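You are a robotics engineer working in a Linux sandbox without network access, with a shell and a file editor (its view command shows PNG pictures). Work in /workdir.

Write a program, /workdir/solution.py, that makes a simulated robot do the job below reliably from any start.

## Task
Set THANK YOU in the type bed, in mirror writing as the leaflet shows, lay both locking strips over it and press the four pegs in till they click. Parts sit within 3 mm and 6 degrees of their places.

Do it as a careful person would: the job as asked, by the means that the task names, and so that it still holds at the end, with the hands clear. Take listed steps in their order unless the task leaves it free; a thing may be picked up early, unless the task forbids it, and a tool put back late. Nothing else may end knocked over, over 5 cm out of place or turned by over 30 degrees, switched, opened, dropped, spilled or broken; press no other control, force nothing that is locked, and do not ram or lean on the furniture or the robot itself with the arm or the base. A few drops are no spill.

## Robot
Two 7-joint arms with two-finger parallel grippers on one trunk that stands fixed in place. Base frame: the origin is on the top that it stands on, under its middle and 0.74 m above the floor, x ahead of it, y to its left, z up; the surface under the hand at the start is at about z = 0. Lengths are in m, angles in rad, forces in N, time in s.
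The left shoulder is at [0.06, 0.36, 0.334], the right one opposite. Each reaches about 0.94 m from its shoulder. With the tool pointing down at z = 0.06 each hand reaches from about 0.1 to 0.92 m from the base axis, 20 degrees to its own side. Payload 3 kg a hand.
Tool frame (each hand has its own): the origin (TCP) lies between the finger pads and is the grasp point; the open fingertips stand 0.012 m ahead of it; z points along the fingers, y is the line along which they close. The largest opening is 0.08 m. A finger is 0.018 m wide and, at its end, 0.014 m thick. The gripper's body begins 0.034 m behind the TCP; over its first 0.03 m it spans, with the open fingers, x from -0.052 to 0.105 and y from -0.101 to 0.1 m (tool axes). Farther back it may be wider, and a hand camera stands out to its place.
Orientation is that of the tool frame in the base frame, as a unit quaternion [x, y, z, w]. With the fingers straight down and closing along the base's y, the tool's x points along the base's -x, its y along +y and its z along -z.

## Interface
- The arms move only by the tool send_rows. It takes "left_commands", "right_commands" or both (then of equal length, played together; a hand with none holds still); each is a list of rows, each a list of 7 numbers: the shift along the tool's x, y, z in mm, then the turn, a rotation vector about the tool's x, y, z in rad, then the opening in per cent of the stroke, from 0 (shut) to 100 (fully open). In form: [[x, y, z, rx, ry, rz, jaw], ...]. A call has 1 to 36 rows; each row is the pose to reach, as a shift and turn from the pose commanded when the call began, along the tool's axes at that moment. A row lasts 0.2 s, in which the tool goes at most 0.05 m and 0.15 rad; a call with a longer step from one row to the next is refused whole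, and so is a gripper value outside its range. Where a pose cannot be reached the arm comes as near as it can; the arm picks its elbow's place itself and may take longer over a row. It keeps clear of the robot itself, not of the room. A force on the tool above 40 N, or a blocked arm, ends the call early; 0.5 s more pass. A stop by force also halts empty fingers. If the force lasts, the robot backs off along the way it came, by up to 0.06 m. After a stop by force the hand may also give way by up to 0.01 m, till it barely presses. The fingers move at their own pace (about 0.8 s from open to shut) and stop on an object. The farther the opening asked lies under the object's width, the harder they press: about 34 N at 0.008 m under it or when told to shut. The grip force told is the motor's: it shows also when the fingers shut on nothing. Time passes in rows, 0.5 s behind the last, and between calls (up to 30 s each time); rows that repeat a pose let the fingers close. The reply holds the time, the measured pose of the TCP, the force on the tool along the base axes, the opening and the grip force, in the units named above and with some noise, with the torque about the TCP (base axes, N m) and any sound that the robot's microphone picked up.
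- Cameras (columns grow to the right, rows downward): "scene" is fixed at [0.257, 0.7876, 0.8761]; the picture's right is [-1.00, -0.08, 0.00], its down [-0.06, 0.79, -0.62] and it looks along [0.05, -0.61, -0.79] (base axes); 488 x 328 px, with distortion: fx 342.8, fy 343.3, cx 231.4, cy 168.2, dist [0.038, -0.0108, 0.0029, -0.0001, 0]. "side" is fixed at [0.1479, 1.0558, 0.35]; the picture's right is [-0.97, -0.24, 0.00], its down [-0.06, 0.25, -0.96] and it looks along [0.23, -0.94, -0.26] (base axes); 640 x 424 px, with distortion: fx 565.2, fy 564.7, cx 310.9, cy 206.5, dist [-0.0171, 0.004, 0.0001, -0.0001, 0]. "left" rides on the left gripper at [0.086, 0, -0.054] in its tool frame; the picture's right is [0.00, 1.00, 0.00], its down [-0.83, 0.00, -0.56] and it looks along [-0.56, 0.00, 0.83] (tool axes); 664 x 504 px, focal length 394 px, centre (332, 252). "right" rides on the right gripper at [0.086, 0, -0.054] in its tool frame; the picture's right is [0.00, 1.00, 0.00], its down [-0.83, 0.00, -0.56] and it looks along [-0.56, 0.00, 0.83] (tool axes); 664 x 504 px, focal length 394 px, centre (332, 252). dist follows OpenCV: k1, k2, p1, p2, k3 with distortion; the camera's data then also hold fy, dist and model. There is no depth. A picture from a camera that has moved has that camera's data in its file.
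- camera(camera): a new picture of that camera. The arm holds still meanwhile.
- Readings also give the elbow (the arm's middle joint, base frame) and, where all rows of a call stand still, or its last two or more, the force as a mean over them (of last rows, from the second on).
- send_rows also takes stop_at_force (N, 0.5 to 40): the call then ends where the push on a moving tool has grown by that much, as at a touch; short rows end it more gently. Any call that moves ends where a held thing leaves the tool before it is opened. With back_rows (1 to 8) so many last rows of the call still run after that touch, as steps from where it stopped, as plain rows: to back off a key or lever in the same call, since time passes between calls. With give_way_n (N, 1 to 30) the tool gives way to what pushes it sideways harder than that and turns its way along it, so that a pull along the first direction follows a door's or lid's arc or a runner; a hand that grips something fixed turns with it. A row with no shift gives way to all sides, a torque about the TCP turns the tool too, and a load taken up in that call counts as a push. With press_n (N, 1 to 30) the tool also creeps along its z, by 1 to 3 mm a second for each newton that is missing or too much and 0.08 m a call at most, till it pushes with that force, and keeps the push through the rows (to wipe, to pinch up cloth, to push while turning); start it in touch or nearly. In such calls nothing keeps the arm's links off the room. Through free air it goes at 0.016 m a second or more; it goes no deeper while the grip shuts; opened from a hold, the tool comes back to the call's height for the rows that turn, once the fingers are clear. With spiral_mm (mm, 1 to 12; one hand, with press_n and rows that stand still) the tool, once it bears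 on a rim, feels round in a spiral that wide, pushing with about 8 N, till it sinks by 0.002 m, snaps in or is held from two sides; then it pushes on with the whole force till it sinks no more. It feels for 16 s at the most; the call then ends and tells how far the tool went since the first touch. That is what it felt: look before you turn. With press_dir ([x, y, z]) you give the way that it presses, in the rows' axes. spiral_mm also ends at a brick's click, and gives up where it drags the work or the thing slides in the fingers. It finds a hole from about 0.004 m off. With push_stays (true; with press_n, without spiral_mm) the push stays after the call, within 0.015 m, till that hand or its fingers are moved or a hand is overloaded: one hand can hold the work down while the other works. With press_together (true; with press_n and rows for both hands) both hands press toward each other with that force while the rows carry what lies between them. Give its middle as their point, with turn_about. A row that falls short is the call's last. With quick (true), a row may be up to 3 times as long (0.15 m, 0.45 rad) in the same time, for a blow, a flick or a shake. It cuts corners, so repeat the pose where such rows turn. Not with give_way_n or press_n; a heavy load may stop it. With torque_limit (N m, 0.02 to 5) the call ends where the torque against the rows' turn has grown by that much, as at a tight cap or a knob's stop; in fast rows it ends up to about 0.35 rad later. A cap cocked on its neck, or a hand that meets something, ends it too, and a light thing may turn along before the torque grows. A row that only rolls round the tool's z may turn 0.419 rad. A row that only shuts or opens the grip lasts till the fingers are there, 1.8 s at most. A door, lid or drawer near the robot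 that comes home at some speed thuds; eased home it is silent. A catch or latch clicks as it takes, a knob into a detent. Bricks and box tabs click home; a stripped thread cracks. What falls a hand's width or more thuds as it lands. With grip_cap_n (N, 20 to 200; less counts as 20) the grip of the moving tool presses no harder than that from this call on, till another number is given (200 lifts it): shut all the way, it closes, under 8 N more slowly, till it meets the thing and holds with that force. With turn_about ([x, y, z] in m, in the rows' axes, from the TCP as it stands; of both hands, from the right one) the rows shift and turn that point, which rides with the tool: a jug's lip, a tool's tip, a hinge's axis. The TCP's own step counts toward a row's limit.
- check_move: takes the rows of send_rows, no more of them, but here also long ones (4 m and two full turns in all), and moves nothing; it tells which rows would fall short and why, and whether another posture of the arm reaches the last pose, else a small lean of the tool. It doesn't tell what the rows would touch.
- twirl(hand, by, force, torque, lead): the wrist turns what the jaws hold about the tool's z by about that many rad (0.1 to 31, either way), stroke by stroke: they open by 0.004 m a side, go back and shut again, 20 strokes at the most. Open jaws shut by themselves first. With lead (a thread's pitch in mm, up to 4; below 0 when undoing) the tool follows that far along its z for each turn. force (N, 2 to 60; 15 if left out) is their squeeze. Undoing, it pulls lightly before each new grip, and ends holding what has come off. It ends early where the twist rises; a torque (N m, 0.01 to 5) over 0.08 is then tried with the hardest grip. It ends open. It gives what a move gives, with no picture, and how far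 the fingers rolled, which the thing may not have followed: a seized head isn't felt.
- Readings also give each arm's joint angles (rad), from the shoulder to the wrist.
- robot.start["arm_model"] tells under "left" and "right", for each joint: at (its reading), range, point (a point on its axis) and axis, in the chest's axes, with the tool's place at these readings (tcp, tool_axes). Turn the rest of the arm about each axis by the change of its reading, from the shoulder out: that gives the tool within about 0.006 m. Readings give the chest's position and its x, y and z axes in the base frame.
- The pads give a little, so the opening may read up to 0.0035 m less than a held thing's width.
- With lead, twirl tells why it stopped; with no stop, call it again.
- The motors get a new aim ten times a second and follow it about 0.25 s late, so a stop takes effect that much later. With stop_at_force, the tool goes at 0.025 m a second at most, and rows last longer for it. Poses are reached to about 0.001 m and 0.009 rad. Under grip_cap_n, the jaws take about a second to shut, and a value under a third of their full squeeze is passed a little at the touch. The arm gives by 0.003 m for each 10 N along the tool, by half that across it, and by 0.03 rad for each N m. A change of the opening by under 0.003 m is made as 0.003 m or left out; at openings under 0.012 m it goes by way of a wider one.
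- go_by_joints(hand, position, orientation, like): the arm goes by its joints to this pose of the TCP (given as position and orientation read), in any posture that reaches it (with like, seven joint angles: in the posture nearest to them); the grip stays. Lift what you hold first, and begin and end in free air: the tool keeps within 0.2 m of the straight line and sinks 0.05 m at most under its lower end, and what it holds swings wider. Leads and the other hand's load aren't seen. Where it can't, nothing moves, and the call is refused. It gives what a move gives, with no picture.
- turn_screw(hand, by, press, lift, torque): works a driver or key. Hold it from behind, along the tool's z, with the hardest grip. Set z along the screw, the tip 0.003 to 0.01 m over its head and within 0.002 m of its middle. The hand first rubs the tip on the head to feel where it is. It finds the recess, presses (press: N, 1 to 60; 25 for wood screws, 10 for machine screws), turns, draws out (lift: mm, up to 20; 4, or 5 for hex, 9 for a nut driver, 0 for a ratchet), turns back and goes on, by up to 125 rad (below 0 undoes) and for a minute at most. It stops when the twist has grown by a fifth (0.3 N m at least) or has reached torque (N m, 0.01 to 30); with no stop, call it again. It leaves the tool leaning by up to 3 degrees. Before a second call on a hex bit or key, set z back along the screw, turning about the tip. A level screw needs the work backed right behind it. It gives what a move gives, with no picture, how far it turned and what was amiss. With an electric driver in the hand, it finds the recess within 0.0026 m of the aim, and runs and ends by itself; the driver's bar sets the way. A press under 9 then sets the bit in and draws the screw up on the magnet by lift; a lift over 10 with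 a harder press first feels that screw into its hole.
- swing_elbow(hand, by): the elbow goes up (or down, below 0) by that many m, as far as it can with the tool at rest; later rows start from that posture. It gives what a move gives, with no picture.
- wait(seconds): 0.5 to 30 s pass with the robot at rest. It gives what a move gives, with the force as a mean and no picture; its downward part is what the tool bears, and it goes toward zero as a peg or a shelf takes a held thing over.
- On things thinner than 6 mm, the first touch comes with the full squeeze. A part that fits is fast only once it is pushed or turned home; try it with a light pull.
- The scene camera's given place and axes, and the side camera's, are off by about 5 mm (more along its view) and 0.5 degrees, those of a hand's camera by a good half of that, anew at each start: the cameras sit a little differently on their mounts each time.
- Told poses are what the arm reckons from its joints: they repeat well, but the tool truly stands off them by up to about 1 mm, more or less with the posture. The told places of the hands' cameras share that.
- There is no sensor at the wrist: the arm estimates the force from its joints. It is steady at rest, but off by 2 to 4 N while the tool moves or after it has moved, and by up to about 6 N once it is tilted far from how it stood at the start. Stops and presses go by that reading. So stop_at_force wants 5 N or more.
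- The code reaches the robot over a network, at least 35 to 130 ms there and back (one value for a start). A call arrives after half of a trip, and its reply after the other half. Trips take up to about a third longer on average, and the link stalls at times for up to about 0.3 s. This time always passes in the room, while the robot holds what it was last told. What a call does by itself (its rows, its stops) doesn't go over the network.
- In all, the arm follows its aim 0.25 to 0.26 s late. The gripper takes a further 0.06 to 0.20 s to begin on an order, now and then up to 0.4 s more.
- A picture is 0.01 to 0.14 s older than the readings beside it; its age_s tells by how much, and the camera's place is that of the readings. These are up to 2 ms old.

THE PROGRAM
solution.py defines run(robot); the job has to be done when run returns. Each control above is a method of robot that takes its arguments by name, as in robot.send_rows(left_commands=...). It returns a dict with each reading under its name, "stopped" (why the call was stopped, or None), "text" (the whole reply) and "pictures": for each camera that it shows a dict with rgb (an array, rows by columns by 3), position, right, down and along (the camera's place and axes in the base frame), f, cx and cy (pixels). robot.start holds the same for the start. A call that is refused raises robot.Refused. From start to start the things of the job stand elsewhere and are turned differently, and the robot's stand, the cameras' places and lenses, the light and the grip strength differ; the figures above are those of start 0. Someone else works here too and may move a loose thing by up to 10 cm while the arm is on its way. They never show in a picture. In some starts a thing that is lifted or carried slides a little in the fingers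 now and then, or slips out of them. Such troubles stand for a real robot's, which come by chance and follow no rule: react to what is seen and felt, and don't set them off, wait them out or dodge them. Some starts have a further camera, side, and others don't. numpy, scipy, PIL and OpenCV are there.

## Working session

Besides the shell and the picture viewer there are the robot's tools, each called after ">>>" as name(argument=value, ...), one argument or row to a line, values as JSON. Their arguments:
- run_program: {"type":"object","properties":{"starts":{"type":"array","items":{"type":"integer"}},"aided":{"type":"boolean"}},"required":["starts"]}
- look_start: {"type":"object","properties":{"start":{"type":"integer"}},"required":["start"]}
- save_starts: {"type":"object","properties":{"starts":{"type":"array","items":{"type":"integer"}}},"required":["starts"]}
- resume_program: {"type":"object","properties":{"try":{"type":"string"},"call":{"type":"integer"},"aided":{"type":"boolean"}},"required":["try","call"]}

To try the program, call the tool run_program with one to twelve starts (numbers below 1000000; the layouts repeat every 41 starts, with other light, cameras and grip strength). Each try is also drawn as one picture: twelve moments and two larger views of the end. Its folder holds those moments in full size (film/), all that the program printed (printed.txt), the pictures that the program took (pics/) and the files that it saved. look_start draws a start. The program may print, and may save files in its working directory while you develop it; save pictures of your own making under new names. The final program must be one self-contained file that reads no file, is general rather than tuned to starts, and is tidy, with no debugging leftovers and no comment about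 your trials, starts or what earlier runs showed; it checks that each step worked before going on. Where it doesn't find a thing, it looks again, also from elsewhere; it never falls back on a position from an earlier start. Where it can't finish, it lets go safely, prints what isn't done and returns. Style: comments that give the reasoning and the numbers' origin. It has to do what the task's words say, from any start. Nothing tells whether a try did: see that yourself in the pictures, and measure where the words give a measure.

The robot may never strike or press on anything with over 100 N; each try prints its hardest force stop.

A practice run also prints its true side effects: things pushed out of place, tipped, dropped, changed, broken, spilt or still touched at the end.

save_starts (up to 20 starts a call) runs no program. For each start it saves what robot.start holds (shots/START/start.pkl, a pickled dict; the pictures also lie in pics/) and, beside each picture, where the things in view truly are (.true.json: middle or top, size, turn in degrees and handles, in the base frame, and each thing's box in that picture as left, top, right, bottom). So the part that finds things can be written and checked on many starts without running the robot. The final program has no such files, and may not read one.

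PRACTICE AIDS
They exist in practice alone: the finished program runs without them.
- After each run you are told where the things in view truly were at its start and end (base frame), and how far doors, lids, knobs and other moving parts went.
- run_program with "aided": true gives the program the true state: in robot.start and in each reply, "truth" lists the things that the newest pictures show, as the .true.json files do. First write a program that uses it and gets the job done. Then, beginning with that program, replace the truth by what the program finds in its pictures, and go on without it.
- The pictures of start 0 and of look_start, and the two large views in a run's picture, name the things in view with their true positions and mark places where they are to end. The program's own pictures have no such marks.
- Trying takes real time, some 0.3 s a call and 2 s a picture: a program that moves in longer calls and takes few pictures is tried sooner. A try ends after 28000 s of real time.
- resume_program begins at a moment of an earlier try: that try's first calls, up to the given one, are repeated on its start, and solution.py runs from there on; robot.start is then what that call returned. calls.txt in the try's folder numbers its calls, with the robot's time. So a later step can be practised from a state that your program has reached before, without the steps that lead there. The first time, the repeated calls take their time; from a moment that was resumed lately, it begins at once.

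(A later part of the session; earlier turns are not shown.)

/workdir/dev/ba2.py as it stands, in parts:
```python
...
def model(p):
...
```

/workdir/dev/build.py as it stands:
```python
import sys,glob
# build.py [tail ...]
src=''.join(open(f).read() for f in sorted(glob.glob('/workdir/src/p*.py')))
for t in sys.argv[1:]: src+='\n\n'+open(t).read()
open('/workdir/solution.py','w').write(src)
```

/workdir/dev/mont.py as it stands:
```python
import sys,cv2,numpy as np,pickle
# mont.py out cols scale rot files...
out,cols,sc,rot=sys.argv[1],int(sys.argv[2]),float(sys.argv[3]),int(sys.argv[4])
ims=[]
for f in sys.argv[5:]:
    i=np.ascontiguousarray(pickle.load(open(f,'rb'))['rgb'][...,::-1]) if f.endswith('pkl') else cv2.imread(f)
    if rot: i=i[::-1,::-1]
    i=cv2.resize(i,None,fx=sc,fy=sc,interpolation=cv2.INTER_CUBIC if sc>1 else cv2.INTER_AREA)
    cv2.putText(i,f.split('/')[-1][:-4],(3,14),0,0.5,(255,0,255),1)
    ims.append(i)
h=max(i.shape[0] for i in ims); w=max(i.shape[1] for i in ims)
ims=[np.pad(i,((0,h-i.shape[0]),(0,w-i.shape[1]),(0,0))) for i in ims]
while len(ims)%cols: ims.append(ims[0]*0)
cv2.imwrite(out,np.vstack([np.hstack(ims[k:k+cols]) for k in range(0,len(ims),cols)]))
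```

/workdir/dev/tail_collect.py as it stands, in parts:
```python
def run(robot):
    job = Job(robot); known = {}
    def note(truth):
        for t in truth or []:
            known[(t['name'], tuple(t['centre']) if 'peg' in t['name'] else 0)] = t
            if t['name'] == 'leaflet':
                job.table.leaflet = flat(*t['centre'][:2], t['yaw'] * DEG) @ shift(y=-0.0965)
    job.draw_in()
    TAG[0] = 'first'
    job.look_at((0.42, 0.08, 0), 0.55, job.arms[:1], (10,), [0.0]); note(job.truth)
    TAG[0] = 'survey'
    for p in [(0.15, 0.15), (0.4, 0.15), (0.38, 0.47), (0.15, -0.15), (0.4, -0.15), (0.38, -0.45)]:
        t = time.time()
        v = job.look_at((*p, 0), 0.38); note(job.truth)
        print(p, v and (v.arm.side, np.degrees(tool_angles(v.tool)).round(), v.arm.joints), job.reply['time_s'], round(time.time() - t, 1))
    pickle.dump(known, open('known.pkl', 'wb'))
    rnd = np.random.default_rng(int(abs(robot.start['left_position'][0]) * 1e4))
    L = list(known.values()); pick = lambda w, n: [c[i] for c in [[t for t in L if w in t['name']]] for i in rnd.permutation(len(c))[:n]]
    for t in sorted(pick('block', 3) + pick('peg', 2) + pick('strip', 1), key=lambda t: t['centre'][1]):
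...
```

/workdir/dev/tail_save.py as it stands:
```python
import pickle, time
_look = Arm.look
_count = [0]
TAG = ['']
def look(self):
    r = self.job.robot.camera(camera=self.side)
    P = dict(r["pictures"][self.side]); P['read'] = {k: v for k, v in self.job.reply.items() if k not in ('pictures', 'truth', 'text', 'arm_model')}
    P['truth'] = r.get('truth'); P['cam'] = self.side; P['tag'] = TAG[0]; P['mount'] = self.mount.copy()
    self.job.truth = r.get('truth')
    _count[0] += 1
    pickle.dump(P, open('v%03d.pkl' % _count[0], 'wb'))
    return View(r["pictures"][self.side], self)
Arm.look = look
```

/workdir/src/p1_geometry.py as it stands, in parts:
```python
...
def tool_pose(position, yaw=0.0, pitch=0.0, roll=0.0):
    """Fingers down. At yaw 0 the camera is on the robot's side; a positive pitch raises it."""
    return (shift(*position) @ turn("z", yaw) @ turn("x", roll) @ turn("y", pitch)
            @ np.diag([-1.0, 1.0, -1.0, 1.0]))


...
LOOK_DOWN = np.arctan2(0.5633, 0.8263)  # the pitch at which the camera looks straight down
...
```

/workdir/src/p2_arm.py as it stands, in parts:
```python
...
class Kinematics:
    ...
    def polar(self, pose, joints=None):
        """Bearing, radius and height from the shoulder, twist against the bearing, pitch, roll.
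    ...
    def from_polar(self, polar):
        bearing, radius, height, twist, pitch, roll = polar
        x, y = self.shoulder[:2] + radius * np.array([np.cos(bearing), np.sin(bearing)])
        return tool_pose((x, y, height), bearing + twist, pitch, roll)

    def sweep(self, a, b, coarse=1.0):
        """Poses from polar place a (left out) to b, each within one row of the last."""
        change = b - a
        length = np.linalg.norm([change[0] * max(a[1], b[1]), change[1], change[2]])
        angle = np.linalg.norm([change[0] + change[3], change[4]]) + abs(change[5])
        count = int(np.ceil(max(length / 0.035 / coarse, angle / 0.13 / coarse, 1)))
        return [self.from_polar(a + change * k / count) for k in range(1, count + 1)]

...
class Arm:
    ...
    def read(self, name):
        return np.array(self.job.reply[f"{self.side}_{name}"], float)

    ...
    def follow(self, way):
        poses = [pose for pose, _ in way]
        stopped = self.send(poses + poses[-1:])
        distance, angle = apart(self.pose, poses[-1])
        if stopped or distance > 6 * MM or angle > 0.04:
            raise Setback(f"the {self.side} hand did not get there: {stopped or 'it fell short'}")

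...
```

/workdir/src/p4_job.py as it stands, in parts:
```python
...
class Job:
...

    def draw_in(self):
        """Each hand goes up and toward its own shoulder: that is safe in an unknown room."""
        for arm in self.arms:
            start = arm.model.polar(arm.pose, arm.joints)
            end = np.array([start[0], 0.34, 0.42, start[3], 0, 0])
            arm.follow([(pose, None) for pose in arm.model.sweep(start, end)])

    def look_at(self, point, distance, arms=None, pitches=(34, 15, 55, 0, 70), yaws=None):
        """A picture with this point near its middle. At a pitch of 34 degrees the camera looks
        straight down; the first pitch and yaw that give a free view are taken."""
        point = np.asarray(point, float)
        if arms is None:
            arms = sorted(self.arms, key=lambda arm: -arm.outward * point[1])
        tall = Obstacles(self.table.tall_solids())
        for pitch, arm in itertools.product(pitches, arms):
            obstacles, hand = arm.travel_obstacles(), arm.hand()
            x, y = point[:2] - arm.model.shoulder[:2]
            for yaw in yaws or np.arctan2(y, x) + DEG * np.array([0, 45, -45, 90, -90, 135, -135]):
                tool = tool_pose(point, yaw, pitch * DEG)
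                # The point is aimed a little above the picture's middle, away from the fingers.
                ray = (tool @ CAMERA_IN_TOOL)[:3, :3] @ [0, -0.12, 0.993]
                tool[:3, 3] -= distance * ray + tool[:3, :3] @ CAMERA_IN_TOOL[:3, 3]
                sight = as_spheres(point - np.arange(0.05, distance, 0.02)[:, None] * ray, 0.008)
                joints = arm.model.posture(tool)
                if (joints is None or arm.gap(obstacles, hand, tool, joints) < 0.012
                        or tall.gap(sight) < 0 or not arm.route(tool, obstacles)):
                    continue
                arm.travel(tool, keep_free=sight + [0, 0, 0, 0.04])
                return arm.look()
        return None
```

View /workdir/runs/009_start19/film.png

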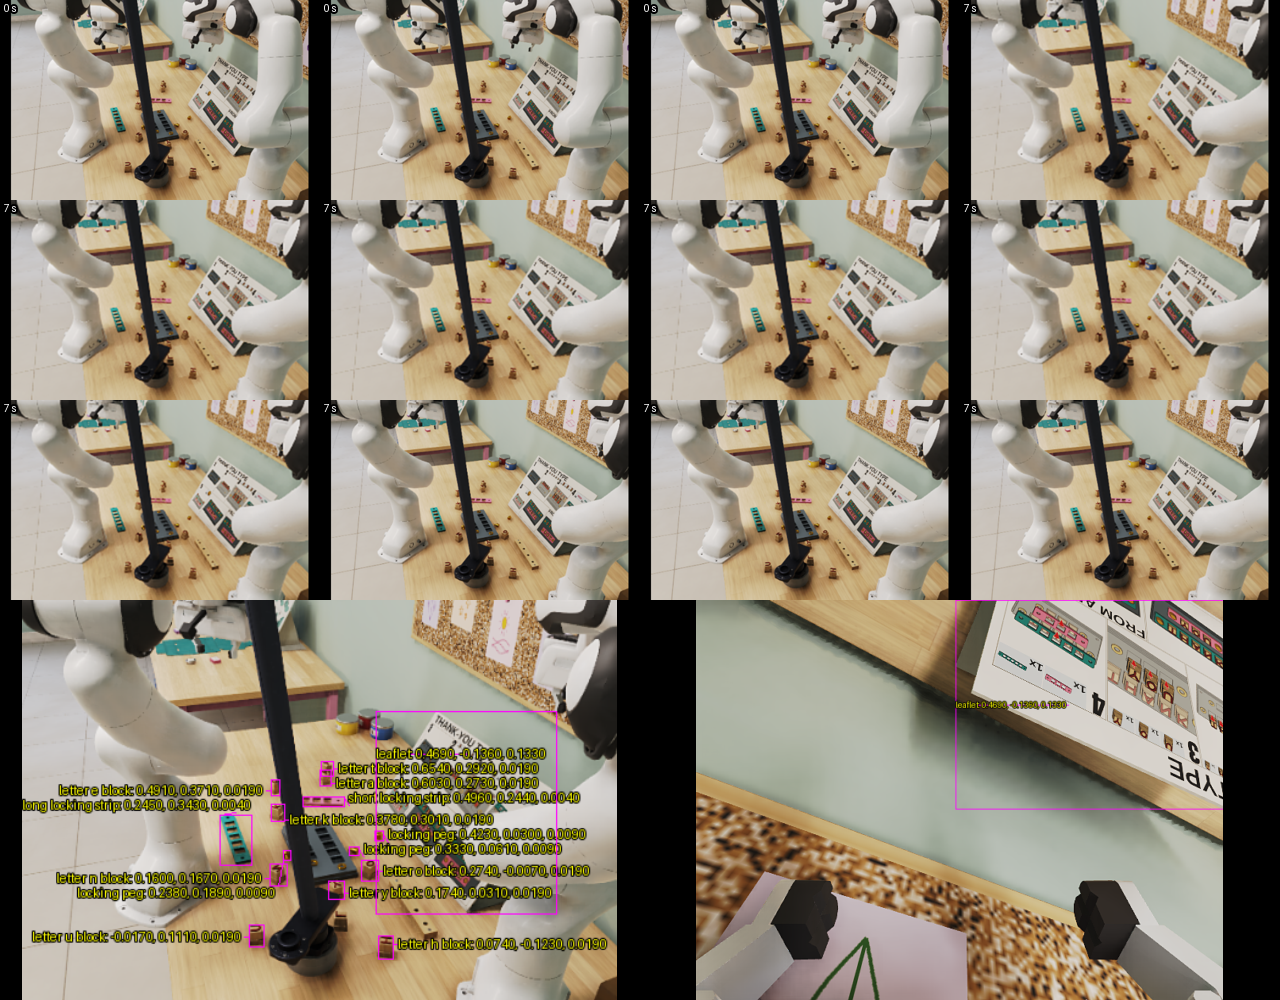

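```bash
cd /workdir; R=runs/009_start1; cat $R/calls.txt | tr '\n' ';'; python dev/mont.py pics/m.png 3 0.9 1 $R/v00[1-9].pkl
```

```text
1 1.8 s send_rows;2 4.2 s send_rows;3 7.7 s send_rows;4 11.0 s send_rows;5 11.1 s camera;6 13.1 s go_by_joints;7 15.9 s send_rows;8 16.1 s camera;9 18.9 s send_rows;10 19.1 s camera;11 22.6 s send_rows;12 22.8 s camera;13 24.7 s go_by_joints;14 29.1 s send_rows;15 29.3 s camera;16 31.5 s go_by_joints;17 34.3 s send_rows;18 34.5 s camera;19 38.5 s send_rows;20 38.6 s camera;21 43.3 s send_rows;22 46.9 s send_rows;23 47.1 s camera;24 51.8 s send_rows;25 55.8 s send_rows;26 59.9 s send_rows;27 60.0 s camera;28 65.4 s send_rows;29 66.6 s send_rows;30 66.8 s camera;31 69.8 s send_rows;32 69.9 s camera;33 74.2 s send_rows;34 74.3 s camera;
```

View /workdir/pics/m.png

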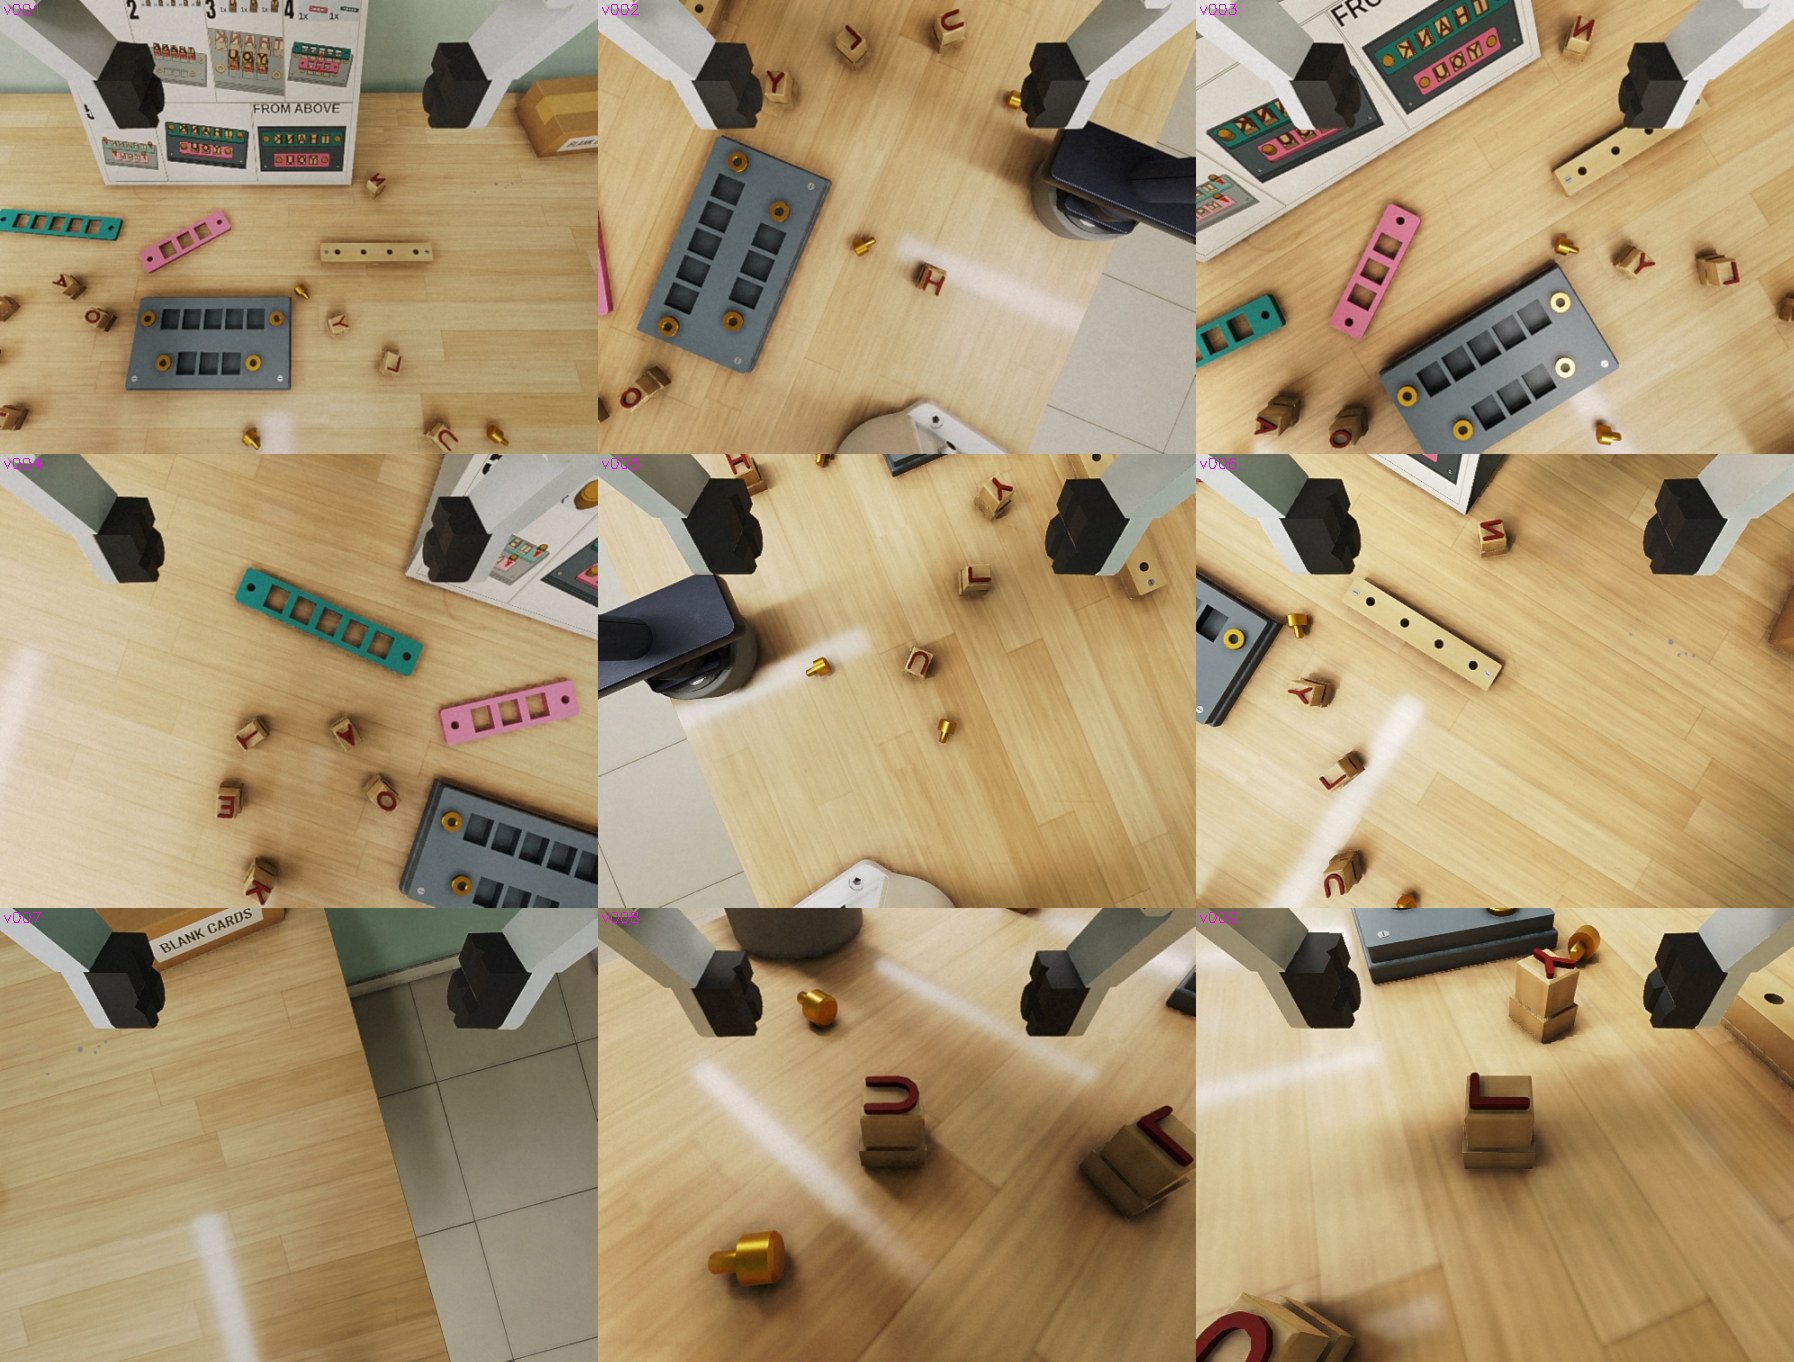

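```bash
cd /workdir && python - <<'E'
s=open('src/p4_job.py').read()
a=s.index("    def draw_in(self):"); b=s.index("    def look_at(")
s=s[:a]+'''    def first_look(self, arm):
        """The hand goes up and toward its own shoulder, which is safe in an unknown room,
        and turns its camera on the middle of the table."""
        start = arm.model.polar(arm.pose, arm.joints)
        above = np.array([start[0], 0.34, 0.42, start[3], 0, 0])
        place = arm.model.from_polar(above)[:3, 3]
        x, y = np.array([0.4, 0.05]) - place[:2]
        slant = np.arctan2(np.hypot(x, y) + 0.07, 0.5)   # the camera is 0.07 back and 0.5 up
        aimed = arm.model.polar(tool_pose(place, np.arctan2(y, x), LOOK_DOWN - slant - 0.1))
        poses = arm.model.sweep(start, above) + arm.model.sweep(above, aimed)
        arm.follow([(pose, None) for pose in poses])

'''+s[b:]
open('src/p4_job.py','w').write(s)
s=open('dev/tail_collect.py').read()
s=s.replace("    job.draw_in()\n","    note(robot.start['truth'])\n    for arm in job.arms: job.first_look(arm)\n").replace("    job.look_at((0.42, 0.08, 0), 0.55, job.arms[:1], (10,), [0.0]); note(job.truth)\n","    for arm in job.arms: arm.look(); note(job.truth)\n")
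open('dev/tail_collect.py','w').write(s)
E
python dev/build.py dev/tail_save.py dev/tail_collect.py
```

```text
(no output)
```

>>> run_program(
  starts=[19,2,3,5,6,9,12,21],
  aided=true,
)

```text
start 19: the program crashed; ended at 13 s after 7 calls; force stops 1, the hardest at 59 N; side effects: none; picture: runs/010_start19/film.png
truly, at the start (base frame, m): letter t block middle [0.654, 0.292, 0.019], turned -31.0 degrees; letter h block middle [0.074, -0.123, 0.019], turned -161.0 degrees; letter a block middle [0.603, 0.273, 0.019], turned 139.0 degrees; letter n block middle [0.16, 0.167, 0.019], turned 75.0 degrees; letter k block middle [0.378, 0.301, 0.019], turned -178.0 degrees; long locking strip middle [0.245, 0.343, 0.004], turned 46.0 degrees; letter y block middle [0.174, 0.031, 0.019], turned 144.0 degrees; letter o block middle [0.274, -0.007, 0.019], turned -107.0 degrees; letter u block middle [-0.017, 0.111, 0.019], turned 36.0 degrees; short locking strip middle [0.496, 0.244, 0.004], turned 115.0 degrees; locking peg middle [0.238, 0.189, 0.009], turned 126.0 degrees; locking peg middle [0.333, 0.061, 0.009], turned 91.0 degrees; locking peg middle [0.113, 0.03, 0.009], turned -44.0 degrees; locking peg middle [0.423, 0.03, 0.009], turned 2.0 degrees; letter e block middle [0.491, 0.371, 0.019], turned -120.0 degrees; leaflet middle [0.469, -0.136, 0.133], turned -131.0 degrees
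truly, at the end (base frame, m): letter t block middle [0.654, 0.292, 0.019], turned -31.0 degrees; letter h block middle [0.074, -0.123, 0.019], turned -161.0 degrees; letter a block middle [0.603, 0.273, 0.019], turned 139.0 degrees; letter n block middle [0.16, 0.167, 0.019], turned 75.0 degrees; letter k block middle [0.378, 0.301, 0.019], turned -178.0 degrees; long locking strip middle [0.245, 0.343, 0.004], turned 46.0 degrees; letter y block middle [0.174, 0.031, 0.019], turned 144.0 degrees; letter o block middle [0.274, -0.007, 0.019], turned -107.0 degrees; letter u block middle [-0.017, 0.111, 0.019], turned 36.0 degrees; short locking strip middle [0.496, 0.244, 0.004], turned 115.0 degrees; locking peg middle [0.238, 0.189, 0.009], turned 126.0 degrees; locking peg middle [0.333, 0.061, 0.009], turned 91.0 degrees; locking peg middle [0.113, 0.03, 0.009], turned -44.0 degrees; locking peg middle [0.423, 0.03, 0.009], turned 2.0 degrees; letter e block middle [0.491, 0.371, 0.019], turned -120.0 degrees
Traceback (most recent call last):
  File "solution.py", line 703, in run
    v = job.look_at((*p, 0), 0.38); note(job.truth)
  File "solution.py", line 669, in look_at
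    arm.travel(tool, keep_free=sight + [0, 0, 0, 0.04])
    ~~~~~~~~~~^^^^^^^^^^^^^^^^^^^^^^^^^^^^^^^^^^^^^^^^^
  File "solution.py", line 543, in travel
    self.other.park(swept)
    ~~~~~~~~~~~~~~~^^^^^^^
  File "solution.py", line 567, in park
    return self.follow(way)
           ~~~~~~~~~~~^^^^^
  File "solution.py", line 551, in follow
    raise Setback(f"the {self.side} hand did not get there: {stopped or 'it fell short'}")
<run_path>.Setback: the right hand did not get there: stopped in row 9 (right hand): the force on the tool passed its limit at 59 N (the readings are from after the stop); the commanded pose is now the measured one

start 2: the program ran to its end; ended at 60 s after 33 calls; force stops 0; side effects: none; picture: runs/010_start2/film.png
truly, at the start (base frame, m): letter t block middle [0.204, 0.252, 0.019], turned -28.0 degrees; letter h block middle [0.339, -0.348, 0.019], turned -124.0 degrees; letter a block middle [0.107, 0.225, 0.019], turned 150.0 degrees; letter n block middle [0.309, -0.278, 0.019], turned 52.0 degrees; letter k block middle [0.45, 0.091, 0.019], turned 113.0 degrees; long locking strip middle [0.465, 0.398, 0.004], turned 85.0 degrees; letter y block middle [0.155, -0.025, 0.019], turned 86.0 degrees; letter o block middle [0.362, 0.343, 0.019], turned 126.0 degrees; letter u block middle [0.191, -0.125, 0.019], turned 52.0 degrees; short locking strip middle [0.402, -0.023, 0.004], turned -12.0 degrees; locking peg middle [0.284, 0.216, 0.009], turned -49.0 degrees; locking peg middle [0.155, 0.125, 0.009], turned 142.0 degrees; locking peg middle [0.363, 0.242, 0.009], turned 167.0 degrees; locking peg middle [0.462, -0.09, 0.009], turned -15.0 degrees; leaflet middle [0.604, 0.041, 0.133], turned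 -94.0 degrees; letter l block middle [0.23, -0.195, 0.019], turned -110.0 degrees
truly, at the end (base frame, m): letter t block middle [0.204, 0.252, 0.019], turned -28.0 degrees; letter h block middle [0.339, -0.348, 0.019], turned -124.0 degrees; letter a block middle [0.107, 0.225, 0.019], turned 150.0 degrees; letter n block middle [0.309, -0.278, 0.019], turned 52.0 degrees; letter k block middle [0.45, 0.091, 0.019], turned 113.0 degrees; long locking strip middle [0.465, 0.398, 0.004], turned 85.0 degrees; letter y block middle [0.155, -0.025, 0.019], turned 86.0 degrees; letter o block middle [0.362, 0.343, 0.019], turned 126.0 degrees; letter u block middle [0.191, -0.125, 0.019], turned 52.0 degrees; short locking strip middle [0.402, -0.023, 0.004], turned -12.0 degrees; locking peg middle [0.284, 0.216, 0.009], turned -49.0 degrees; locking peg middle [0.155, 0.125, 0.009], turned 142.0 degrees; locking peg middle [0.363, 0.242, 0.009], turned 167.0 degrees; locking peg middle [0.462, -0.09, 0.009], turned -15.0 degrees; letter e block middle [0.235, 0.36, 0.019], turned -75.0 degrees; printing ink tin middle [0.67, 0.62, 0.025], turned -86.0 degrees
(0.15, 0.15) ('left', array([-67.,  34.,  -0.]), array([ 0.166, -0.471,  0.941,  2.449,  0.248,  1.592, -0.305])) 13.9 4.1
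(0.4, 0.15) ('left', array([-32.,  34.,   0.]), array([ 0.757,  0.236, -0.223,  1.855,  0.033,  1.653, -0.037])) 19.3 4.4
(0.38, 0.47) ('left', array([19., 34., -0.]), array([ 0.291,  0.068, -0.632,  2.089,  0.031,  1.593, -0.031])) 25.1 4.4
(0.15, -0.15) ('right', array([67., 34., -0.]), array([ 0.581, -0.314,  0.562,  2.452,  0.112,  1.557, -0.129])) 29.0 3.3
(0.4, -0.15) ('right', array([32., 34., -0.]), array([ 0.757,  0.237, -0.222,  1.855,  0.038,  1.651, -0.033])) 33.7 4.4
(0.38, -0.45) ('right', array([30., 34., -0.]), array([ 0.476, -0.086, -0.457,  2.262, -0.302,  1.503, -0.379])) 38.4 4.5
letter y block right [ 1.019  0.051  0.258  2.876 -0.056  0.213  1.408] 43.0
locking peg right [ 0.848  0.415  0.466  2.389 -0.461  0.408 -0.768] 49.0
locking peg right [ 0.838  0.653  0.367  1.927 -0.38   0.635 -0.838] 50.9
SETBACK the left arm cannot make room
SETBACK the right hand did not get there: it fell short
letter t block right [ 0.885  0.675  0.475  1.885 -0.464  0.693 -1.014] 56.8
long locking strip left [ 0.527  0.255 -0.522  2.67   0.478  0.281  1.038] 59.9

start 3: the program ran to its end; ended at 97 s after 44 calls; force stops 0; side effects: none; picture: runs/010_start3/film.png
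truly, at the start (base frame, m): letter t block middle [0.132, 0.198, 0.019], turned 36.0 degrees; letter h block middle [0.171, -0.214, 0.019], turned 91.0 degrees; letter a block middle [0.191, -0.018, 0.019], turned 76.0 degrees; letter n block middle [0.21, -0.159, 0.019], turned -136.0 degrees; letter k block middle [0.241, 0.293, 0.019], turned 40.0 degrees; long locking strip middle [0.392, 0.332, 0.004], turned -83.0 degrees; letter y block middle [0.144, 0.084, 0.019], turned -85.0 degrees; letter o block middle [0.314, 0.415, 0.019], turned -120.0 degrees; letter u block middle [0.391, -0.214, 0.019], turned 33.0 degrees; short locking strip middle [0.38, 0.129, 0.004], turned -113.0 degrees; locking peg middle [0.359, -0.092, 0.009], turned 17.0 degrees; locking peg middle [0.452, 0.004, 0.009], turned 102.0 degrees; locking peg middle [0.26, -0.043, 0.009], turned -46.0 degrees; locking peg middle [0.466, 0.109, 0.009], turned -75.0 degrees; leaflet middle [0.597, 0.212, 0.133], turned -91.0 degrees; letter l block middle [0.23, -0.095, 0.019], turned -110.0 degrees
truly, at the end (base frame, m): letter t block middle [0.132, 0.198, 0.019], turned 36.0 degrees; letter h block middle [0.171, -0.214, 0.019], turned 91.0 degrees; letter a block middle [0.191, -0.018, 0.019], turned 76.0 degrees; letter n block middle [0.21, -0.159, 0.019], turned -136.0 degrees; letter k block middle [0.241, 0.293, 0.019], turned 40.0 degrees; long locking strip middle [0.392, 0.332, 0.004], turned -83.0 degrees; letter y block middle [0.144, 0.084, 0.019], turned -85.0 degrees; letter o block middle [0.314, 0.415, 0.019], turned -120.0 degrees; letter u block middle [0.391, -0.214, 0.019], turned 33.0 degrees; short locking strip middle [0.38, 0.129, 0.004], turned -113.0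 degrees; locking peg middle [0.359, -0.092, 0.009], turned 17.0 degrees; locking peg middle [0.452, 0.004, 0.009], turned 102.0 degrees; locking peg middle [0.26, -0.043, 0.009], turned -46.0 degrees; locking peg middle [0.466, 0.109, 0.009], turned -75.0 degrees; letter e block middle [0.235, 0.46, 0.019], turned -75.0 degrees; leaflet middle [0.597, 0.212, 0.133], turned -91.0 degrees
(0.15, 0.15) ('left', array([-67.,  34.,   0.]), array([ 0.059, -0.548,  1.033,  2.443,  0.302,  1.616, -0.372])) 17.7 7.6
(0.4, 0.15) ('left', array([-31.,  34.,  -0.]), array([ 0.759,  0.232, -0.225,  1.859,  0.038,  1.646, -0.037])) 23.1 4.9
(0.38, 0.47) ('left', array([19., 34.,  0.]), array([ 0.335,  0.072, -0.677,  2.089,  0.031,  1.595, -0.031])) 28.9 5.3
(0.15, -0.15) ('right', array([67., 34., -0.]), array([ 0.291, -0.401,  0.833,  2.452,  0.192,  1.574, -0.234])) 35.0 6.1
(0.4, -0.15) ('right', array([32., 34.,  0.]), array([ 0.757,  0.236, -0.222,  1.854,  0.037,  1.653, -0.037])) 40.0 4.6
(0.38, -0.45) ('right', array([-15.,  34.,  -0.]), array([ 0.321,  0.042, -0.597,  2.117,  0.009,  1.583, -0.016])) 45.4 5.1
letter n block left [ 1.058  0.421  0.216  2.251 -0.194  0.485 -0.948] 51.9
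locking peg right [ 0.918  0.202 -0.154  2.705  0.152  0.243  0.323] 63.2
locking peg right [ 1.363  0.164 -0.298  2.787  0.234  0.201  1.644] 65.8
letter y block right [ 1.182  0.253  0.18   2.546 -0.138  0.353 -0.173] 70.4
SETBACK the right hand did not get there: it fell short
letter k block right [ 1.098  0.738  0.229  1.679 -0.222  0.749 -0.841] 82.1
long locking strip left [ 0.541  0.096 -0.393  2.909  0.236  0.143 -1.534] 96.6

start 5: the program ran to its end; ended at 88 s after 39 calls; force stops 0; side effects: none; picture: runs/010_start5/film.png
truly, at the start (base frame, m): letter t block middle [0.453, 0.28, 0.019], turned 166.0 degrees; letter h block middle [0.431, 0.209, 0.019], turned -22.0 degrees; letter a block middle [0.286, 0.355, 0.019], turned 115.0 degrees; letter n block middle [0.343, -0.25, 0.019], turned 143.0 degrees; letter k block middle [0.349, 0.338, 0.019], turned 87.0 degrees; long locking strip middle [0.473, 0.486, 0.004], turned 175.0 degrees; letter y block middle [0.5, -0.051, 0.019], turned -111.0 degrees; letter o block middle [0.532, 0.162, 0.019], turned 82.0 degrees; letter u block middle [0.125, 0.032, 0.019], turned -47.0 degrees; short locking strip middle [0.431, 0.067, 0.004], turned 118.0 degrees; locking peg middle [0.524, -0.187, 0.009], turned -74.0 degrees; locking peg middle [0.517, 0.052, 0.009], turned 136.0 degrees; locking peg middle [0.523, -0.099, 0.009], turned 82.0 degrees; locking peg middle [0.375, -0.085, 0.009], turned -15.0 degrees; leaflet middle [0.664, 0.089, 0.133], turned -90.0 degrees; carton of blank cards middle [0.69, -0.52, 0.035], turned -83.0 degrees
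truly, at the end (base frame, m): letter t block middle [0.453, 0.28, 0.019], turned 166.0 degrees; letter h block middle [0.431, 0.209, 0.019], turned -22.0 degrees; letter a block middle [0.286, 0.355, 0.019], turned 115.0 degrees; letter n block middle [0.343, -0.25, 0.019], turned 143.0 degrees; letter k block middle [0.349, 0.338, 0.019], turned 87.0 degrees; long locking strip middle [0.473, 0.486, 0.004], turned 175.0 degrees; letter y block middle [0.5, -0.051, 0.019], turned -111.0 degrees; letter o block middle [0.532, 0.162, 0.019], turned 82.0 degrees; letter u block middle [0.125, 0.032, 0.019], turned -47.0 degrees; short locking strip middle [0.431, 0.067, 0.004], turned 118.0 degrees; locking peg middle [0.524, -0.187, 0.009], turned -74.0 degrees; locking peg middle [0.517, 0.052, 0.009], turned 136.0 degrees; locking peg middle [0.523, -0.099, 0.009], turned 82.0 degrees; locking peg middle [0.375, -0.085, 0.009], turned -15.0 degrees; letter e block middle [0.285, 0.41, 0.019], turned -75.0 degrees; printing ink tin middle [0.62, 0.74, 0.025], turned -95.0 degrees
(0.15, 0.15) ('left', array([-67.,  34.,   0.]), array([ 0.318, -0.401,  0.806,  2.457,  0.19 ,  1.571, -0.227])) 14.6 3.9
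(0.4, 0.15) ('left', array([-32.,  34.,  -0.]), array([ 0.757,  0.236, -0.222,  1.857,  0.037,  1.651, -0.038])) 19.7 4.0
(0.38, 0.47) ('left', array([19., 34., -0.]), array([ 0.26 ,  0.059, -0.602,  2.101,  0.028,  1.585, -0.026])) 23.4 2.8
(0.15, -0.15) ('right', array([67., 34.,  0.]), array([ 0.229, -0.431,  0.885,  2.447,  0.22 ,  1.585, -0.264])) 28.0 3.8
(0.4, -0.15) ('right', array([32., 34., -0.]), array([ 0.763,  0.237, -0.229,  1.854,  0.037,  1.653, -0.035])) 33.3 5.1
(0.38, -0.45) ('right', array([-16.,  34.,   0.]), array([ 0.302,  0.044, -0.583,  2.115,  0.019,  1.587, -0.017])) 36.6 3.2
letter n block left [ 1.038  0.71   0.108  1.71  -0.106  0.723 -1.018] 45.8
locking peg right [ 0.44   0.365 -0.073  2.402  0.066  0.377 -1.543] 59.0
letter y block right [ 0.717  0.414 -0.098  2.257  0.086  0.473 -0.646] 61.9
letter k block right [ 0.817  1.063  0.553  1.203 -0.565  1.025 -3.232] 68.9
long locking strip left [-0.337  0.255  0.035  2.609 -0.037  0.279 -0.353] 87.7

start 6: the program ran to its end; ended at 72 s after 35 calls; force stops 0; side effects: none; picture: runs/010_start6/film.png
truly, at the start (base frame, m): letter t block middle [0.34, 0.136, 0.019], turned 65.0 degrees; letter h block middle [0.379, -0.316, 0.019], turned 167.0 degrees; letter a block middle [0.338, 0.241, 0.019], turned 54.0 degrees; letter n block middle [0.495, -0.195, 0.019], turned 62.0 degrees; letter k block middle [0.401, 0.115, 0.019], turned 155.0 degrees; long locking strip middle [0.493, 0.15, 0.004], turned -93.0 degrees; letter y block middle [0.249, -0.221, 0.019], turned -171.0 degrees; letter o block middle [0.192, -0.043, 0.019], turned 18.0 degrees; letter u block middle [0.525, -0.294, 0.019], turned -76.0 degrees; short locking strip middle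 [0.485, -0.064, 0.004], turned 55.0 degrees; locking peg middle [0.31, 0.075, 0.009], turned -53.0 degrees; locking peg middle [0.361, -0.203, 0.009], turned 120.0 degrees; locking peg middle [0.578, -0.314, 0.009], turned -108.0 degrees; locking peg middle [0.442, -0.176, 0.009], turned -3.0 degrees; leaflet middle [0.66, -0.03, 0.133], turned -91.0 degrees; letter l block middle [0.28, -0.295, 0.019], turned -110.0 degrees
truly, at the end (base frame, m): letter t block middle [0.34, 0.136, 0.019], turned 65.0 degrees; letter h block middle [0.379, -0.316, 0.019], turned 167.0 degrees; letter a block middle [0.338, 0.241, 0.019], turned 54.0 degrees; letter n block middle [0.495, -0.195, 0.019], turned 62.0 degrees; letter k block middle [0.401, 0.115, 0.019], turned 155.0 degrees; long locking strip middle [0.493, 0.15, 0.004], turned -93.0 degrees; letter y block middle [0.249, -0.221, 0.019], turned -171.0 degrees; letter o block middle [0.192, -0.043, 0.019], turned 18.0 degrees; letter u block middle [0.525, -0.294, 0.019], turned -76.0 degrees; short locking strip middle [0.485, -0.064, 0.004], turned 55.0 degrees; locking peg middle [0.31, 0.075, 0.009], turned -53.0 degrees; locking peg middle [0.361, -0.203, 0.009], turned 120.0 degrees; locking peg middle [0.578, -0.314, 0.009], turned -108.0 degrees; locking peg middle [0.442, -0.176, 0.009], turned -3.0 degrees; letter e block middle [0.285, 0.26, 0.019], turned -75.0 degrees; leaflet middle [0.66, -0.03, 0.133], turned -91.0 degrees
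(0.15, 0.15) ('left', array([-67.,  34.,   0.]), array([ 0.826, -0.286,  0.328,  2.456,  0.059,  1.552, -0.07 ])) 12.0 2.4
(0.4, 0.15) ('left', array([-31.,  34.,  -0.]), array([ 0.494,  0.234,  0.059,  1.857, -0.005,  1.648,  0.009])) 14.9 2.4
(0.38, 0.47) ('left', array([19., 34.,  0.]), array([ 0.016,  0.059, -0.349,  2.087,  0.01 ,  1.592, -0.016])) 18.4 3.1
(0.15, -0.15) ('right', array([67., 34.,  0.]), array([ 0.023, -0.578,  1.061,  2.44 ,  0.325,  1.628, -0.396])) 23.5 4.0
(0.4, -0.15) ('right', array([32., 34., -0.]), array([ 0.757,  0.237, -0.222,  1.85 ,  0.035,  1.656, -0.031])) 28.9 4.5
(0.38, -0.45) ('right', array([-16.,  34.,   0.]), array([ 0.295,  0.042, -0.576,  2.117,  0.019,  1.585, -0.017])) 32.1 3.5
locking peg right [ 0.291  0.419 -0.182  2.316  0.183  0.414 -1.306] 35.7
letter u block right [ 0.604  0.305 -0.412  2.484  0.312  0.398 -0.323] 38.1
locking peg right [ 4.890e-01  9.900e-02 -9.000e-03  2.896e+00 -2.000e-03  1.450e-01
 -1.616e+00] 42.0
short locking strip right [ 0.258  0.431  0.314  2.316 -0.318  0.433 -3.266] 46.0
letter k block left [ 0.67   0.187 -0.044  2.651  0.023  0.304  1.745] 58.3
letter a block right [ 0.581  0.815  0.625  1.728 -0.634  0.808 -2.571] 71.6

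start 9: the program ran to its end; ended at 75 s after 37 calls; force stops 0; side effects: none; picture: runs/010_start9/film.png
truly, at the start (base frame, m): letter t block middle [0.539, 0.28, 0.019], turned 14.0 degrees; letter h block middle [0.208, -0.033, 0.019], turned 21.0 degrees; letter a block middle [0.194, 0.137, 0.019], turned 87.0 degrees; letter n block middle [0.124, -0.055, 0.019], turned -50.0 degrees; letter k block middle [0.534, -0.007, 0.019], turned -161.0 degrees; long locking strip middle [0.379, 0.292, 0.004], turned -66.0 degrees; letter y block middle [0.498, -0.22, 0.019], turned 89.0 degrees; letter o block middle [0.54, 0.103, 0.019], turned -170.0 degrees; letter u block middle [0.271, -0.176, 0.019], turned 72.0 degrees; short locking strip middle [0.433, -0.09, 0.004], turned -123.0 degrees; locking peg middle [0.184, -0.081, 0.009], turned -100.0 degrees; locking peg middle [0.206, -0.124, 0.009], turned 110.0 degrees; locking peg middle [0.438, -0.335, 0.009], turned 146.0 degrees; locking peg middle [0.315, -0.318, 0.009], turned 43.0 degrees; leaflet middle [0.666, -0.001, 0.133], turned -90.0 degrees; letter l block middle [0.28, -0.245, 0.019], turned -110.0 degrees
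truly, at the end (base frame, m): letter t block middle [0.539, 0.28, 0.019], turned 14.0 degrees; letter h block middle [0.208, -0.033, 0.019], turned 21.0 degrees; letter a block middle [0.194, 0.137, 0.019], turned 87.0 degrees; letter n block middle [0.124, -0.055, 0.019], turned -50.0 degrees; letter k block middle [0.534, -0.007, 0.019], turned -161.0 degrees; long locking strip middle [0.379, 0.292, 0.004], turned -66.0 degrees; letter y block middle [0.498, -0.22, 0.019], turned 89.0 degrees; letter o block middle [0.54, 0.103, 0.019], turned -170.0 degrees; letter u block middle [0.271, -0.176, 0.019], turned 72.0 degrees; short locking strip middle [0.433, -0.09, 0.004], turned -123.0 degrees; locking peg middle [0.184, -0.081, 0.009], turned -100.0 degrees; locking peg middle [0.206, -0.124, 0.009], turned 110.0 degrees; locking peg middle [0.438, -0.335, 0.009], turned 146.0 degrees; locking peg middle [0.315, -0.318, 0.009], turned 43.0 degrees; letter e block middle [0.285, 0.31, 0.019], turned -75.0 degrees; letter l block middle [0.28, -0.245, 0.019], turned -110.0 degrees
(0.15, 0.15) ('left', array([-67.,  34.,   0.]), array([ 0.853, -0.279,  0.3  ,  2.457,  0.051,  1.548, -0.061])) 10.8 2.2
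(0.4, 0.15) ('left', array([-31.,  34.,   0.]), array([ 0.52 ,  0.23 ,  0.033,  1.857, -0.005,  1.649,  0.007])) 13.7 2.9
(0.38, 0.47) ('left', array([19., 34., -0.]), array([ 0.038,  0.066, -0.374,  2.087,  0.017,  1.593, -0.021])) 17.3 3.3
(0.15, -0.15) ('right', array([67., 34., -0.]), array([ 0.264, -0.417,  0.855,  2.45 ,  0.206,  1.581, -0.246])) 21.8 4.1
(0.4, -0.15) ('right', array([32., 34., -0.]), array([ 0.763,  0.237, -0.227,  1.85 ,  0.037,  1.655, -0.035])) 26.9 4.4
(0.38, -0.45) ('right', array([-15.,  34.,   0.]), array([ 0.302,  0.04 , -0.581,  2.115,  0.017,  1.585, -0.023])) 30.2 3.1
locking peg left [ 0.981  0.398  0.264  2.365 -0.267  0.4    0.246] 37.5
locking peg right [ 1.614  0.045 -0.4    2.991  0.222  0.106 -3.54 ] 54.8
letter n block right [ 1.524 -0.019 -0.168  2.986 -0.035  0.175 -0.885] 60.3
letter h block right [ 1.398  0.075 -0.234  2.845  0.087  0.229 -0.857] 61.9
letter t block left [ 0.129  0.307  0.033  2.44  -0.023  0.396 -2.717] 71.5
long locking strip left [ 0.471  0.082 -0.222  2.934  0.136  0.126 -1.035] 75.2

start 12: the program ran to its end; ended at 66 s after 34 calls; force stops 0; side effects: none; picture: runs/010_start12/film.png
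truly, at the start (base frame, m): letter t block middle [0.371, 0.362, 0.019], turned -128.0 degrees; letter h block middle [0.209, -0.168, 0.019], turned -114.0 degrees; letter a block middle [0.43, 0.196, 0.019], turned -61.0 degrees; letter n block middle [0.474, 0.121, 0.019], turned 14.0 degrees; letter k block middle [0.308, 0.356, 0.019], turned 49.0 degrees; long locking strip middle [0.5, 0.315, 0.004], turned 98.0 degrees; letter y block middle [0.42, -0.014, 0.019], turned 77.0 degrees; letter o block middle [0.408, 0.139, 0.019], turned 73.0 degrees; letter u block middle [0.145, -0.03, 0.019], turned -3.0 degrees; short locking strip middle [0.146, 0.096, 0.004], turned 91.0 degrees; locking peg middle [0.302, 0.249, 0.009], turned -106.0 degrees; locking peg middle [0.564, -0.157, 0.009], turned 61.0 degrees; locking peg middle [0.335, -0.083, 0.009], turned 136.0 degrees; locking peg middle [0.365, -0.318, 0.009], turned -2.0 degrees; leaflet middle [0.654, 0.189, 0.133], turned -90.0 degrees; letter e block middle [0.285, 0.41, 0.019], turned -75.0 degrees
truly, at the end (base frame, m): letter t block middle [0.371, 0.362, 0.019], turned -128.0 degrees; letter h block middle [0.209, -0.168, 0.019], turned -114.0 degrees; letter a block middle [0.43, 0.196, 0.019], turned -61.0 degrees; letter n block middle [0.474, 0.121, 0.019], turned 14.0 degrees; letter k block middle [0.308, 0.356, 0.019], turned 49.0 degrees; long locking strip middle [0.5, 0.315, 0.004], turned 98.0 degrees; letter y block middle [0.42, -0.014, 0.019], turned 77.0 degrees; letter o block middle [0.408, 0.139, 0.019], turned 73.0 degrees; letter u block middle [0.145, -0.03, 0.019], turned -3.0 degrees; short locking strip middle [0.146, 0.096, 0.004], turned 91.0 degrees; locking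 peg middle [0.302, 0.249, 0.009], turned -106.0 degrees; locking peg middle [0.564, -0.157, 0.009], turned 61.0 degrees; locking peg middle [0.335, -0.083, 0.009], turned 136.0 degrees; locking peg middle [0.365, -0.318, 0.009], turned -2.0 degrees; letter e block middle [0.285, 0.41, 0.019], turned -75.0 degrees; leaflet middle [0.654, 0.189, 0.133], turned -90.0 degrees
(0.15, 0.15) ('left', array([-66.,  34.,  -0.]), array([ 0.087, -0.518,  1.007,  2.442,  0.286,  1.611, -0.346])) 15.2 4.4
(0.4, 0.15) ('left', array([-32.,  34.,   0.]), array([ 0.766,  0.232, -0.229,  1.859,  0.033,  1.649, -0.035])) 24.7 7.1
(0.38, 0.47) ('left', array([19., 34.,  0.]), array([ 0.269,  0.054, -0.607,  2.1  ,  0.021,  1.59 , -0.019])) 28.3 2.9
(0.15, -0.15) ('right', array([67., 34., -0.]), array([ 0.291, -0.407,  0.833,  2.454,  0.194,  1.573, -0.232])) 34.5 5.7
(0.4, -0.15) ('right', array([32., 34.,  0.]), array([ 0.763,  0.234, -0.225,  1.855,  0.037,  1.651, -0.037])) 39.7 4.5
(0.38, -0.45) ('right', array([-16.,  34.,   0.]), array([ 0.3  ,  0.04 , -0.581,  2.114,  0.014,  1.587, -0.017])) 43.1 2.9
locking peg right [ 0.541  0.463 -0.145  2.229  0.138  0.463 -0.777] 46.7
locking peg right [ 1.342  0.216 -0.463  2.723  0.408  0.244  1.262] 50.6
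letter n block left [ 0.654  0.297 -0.119  2.466  0.089  0.38  -0.867] 54.4
letter a block left [ 0.634  0.162 -0.192  2.7    0.098  0.286 -0.716] 56.0
letter k block right [ 1.103  0.997  0.199  1.192 -0.199  0.974 -1.096] 65.8

start 21: the program crashed; ended at 69 s after 34 calls; force stops 0; side effects: none; picture: runs/010_start21/film.png
truly, at the start (base frame, m): letter t block middle [0.154, 0.075, 0.019], turned -134.0 degrees; letter h block middle [0.467, 0.027, 0.019], turned 153.0 degrees; letter a block middle [0.214, 0.367, 0.019], turned 122.0 degrees; letter n block middle [0.152, -0.114, 0.019], turned 132.0 degrees; letter k block middle [0.095, 0.117, 0.019], turned -67.0 degrees; long locking strip middle [0.386, 0.171, 0.004], turned -155.0 degrees; letter y block middle [0.288, -0.2, 0.019], turned -85.0 degrees; letter o block middle [0.23, 0.141, 0.019], turned -142.0 degrees; letter u block middle [0.356, -0.381, 0.019], turned 42.0 degrees; short locking strip middle [0.398, 0.016, 0.004], turned -87.0 degrees; locking peg middle [0.458, -0.047, 0.009], turned 117.0 degrees; locking peg middle [0.393, -0.095, 0.009], turned -102.0 degrees; locking peg middle [0.299, -0.429, 0.009], turned -32.0 degrees; locking peg middle [0.039, -0.107, 0.009], turned 70.0 degrees; leaflet middle [0.603, -0.038, 0.133], turned -90.0 degrees; carton of blank cards middle [0.64, -0.62, 0.035], turned -83.0 degrees
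truly, at the end (base frame, m): letter t block middle [0.154, 0.075, 0.019], turned -134.0 degrees; letter h block middle [0.467, 0.027, 0.019], turned 153.0 degrees; letter a block middle [0.214, 0.367, 0.019], turned 122.0 degrees; letter n block middle [0.152, -0.114, 0.019], turned 132.0 degrees; letter k block middle [0.095, 0.117, 0.019], turned -67.0 degrees; long locking strip middle [0.386, 0.171, 0.004], turned -155.0 degrees; letter y block middle [0.288, -0.2, 0.019], turned -85.0 degrees; letter o block middle [0.23, 0.141, 0.019], turned -142.0 degrees; letter u block middle [0.356, -0.381, 0.019], turned 42.0 degrees; short locking strip middle [0.398, 0.016, 0.004], turned -87.0 degrees; locking peg middle [0.458, -0.047, 0.009], turned 117.0 degrees; locking peg middle [0.393, -0.095, 0.009], turned -102.0 degrees; locking peg middle [0.299, -0.429, 0.009], turned -32.0 degrees; locking peg middle [0.039, -0.107, 0.009], turned 70.0 degrees; letter e block middle [0.235, 0.31, 0.019], turned -75.0 degrees
(0.15, 0.15) ('left', array([-67.,  34.,  -0.]), array([ 0.986, -0.276,  0.171,  2.459,  0.031,  1.548, -0.038])) 11.1 2.0
(0.4, 0.15) ('left', array([-32.,  34.,   0.]), array([ 0.696,  0.232, -0.155,  1.855,  0.024,  1.653, -0.026])) 14.1 3.0
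(0.38, 0.47) ('left', array([19., 34., -0.]), array([ 0.23 ,  0.061, -0.569,  2.098,  0.023,  1.583, -0.024])) 19.9 5.0
(0.15, -0.15) ('right', array([67., 34.,  0.]), array([-0.084, -0.693,  1.14 ,  2.428,  0.4  ,  1.672, -0.487])) 25.2 4.6
(0.4, -0.15) ('right', array([32., 34.,  0.]), array([ 0.763,  0.232, -0.227,  1.859,  0.038,  1.646, -0.04 ])) 31.0 5.1
(0.38, -0.45) ('right', array([-16.,  34.,   0.]), array([ 0.328,  0.045, -0.609,  2.112,  0.021,  1.588, -0.019])) 36.7 5.2
letter h block left [ 0.74   0.386 -0.051  2.302  0.033  0.452  0.187] 42.9
long locking strip left [ 0.787  0.166 -0.215  2.78   0.209  0.202  0.806] 45.5
SETBACK the right hand did not get there: it fell short
SETBACK the right hand did not get there: it fell short
Traceback (most recent call last):
  File "solution.py", line 719, in run
    arm.travel(goal)
    ~~~~~~~~~~^^^^^^
  File "solution.py", line 544, in travel
    self.follow(way)
    ~~~~~~~~~~~^^^^^
  File "solution.py", line 548, in follow
    stopped = self.send(poses + poses[-1:])
  File "solution.py", line 449, in send
    reply = self.job.call("send_rows", **{f"{self.side}_commands": rows}, **options)
  File "solution.py", line 634, in call
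    self.reply = getattr(self.robot, control)(**arguments)
                 ~~~~~~~~~~~~~~~~~~~~~~~~~~~~^^^^^^^^^^^^^
Refused: row 1 steps farther than a row can; nothing moved
```

```bash
cd /workdir; cat runs/010_start19/calls.txt; ls runs/010_start19/film; python dev/mont.py pics/m.png 3 1 0 runs/010_start19/film/$(ls runs/010_start19/film | tail -1) runs/010_start19/v00[12].pkl runs/010_start21/film/$(ls runs/010_start21/film | tail -1) runs/010_start2/film/$(ls runs/010_start2/film | tail -3 | head -1) runs/010_start2/film/$(ls runs/010_start2/film | tail -2 | head -1); ls runs/010_start21/film; tail -12 runs/010_start21/calls.txt
```

```text
1 4.0 s send_rows
2 8.6 s send_rows
3 9.6 s send_rows
4 9.6 s camera
5 9.7 s camera
6 11.1 s go_by_joints
7 13.4 s send_rows
00_0s.png
01_0s.png
02_0s.png
03_9s.png
04_9s.png
05_9s.png
06_9s.png
07_9s.png
08_9s.png
09_13s.png
10_13s.png
11_13s.png
00_0s.png
01_9s.png
02_14s.png
03_20s.png
04_25s.png
05_31s.png
06_43s.png
07_50s.png
08_58s.png
09_64s.png
10_69s.png
11_69s.png
22 42.9 s send_rows
23 43.0 s camera
24 45.5 s send_rows
25 45.6 s camera
26 50.3 s send_rows
27 55.0 s send_rows
28 58.3 s send_rows
29 59.4 s send_rows
30 64.0 s send_rows
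31 66.9 s send_rows
32 67.9 s send_rows
33 69.1 s send_rows
```

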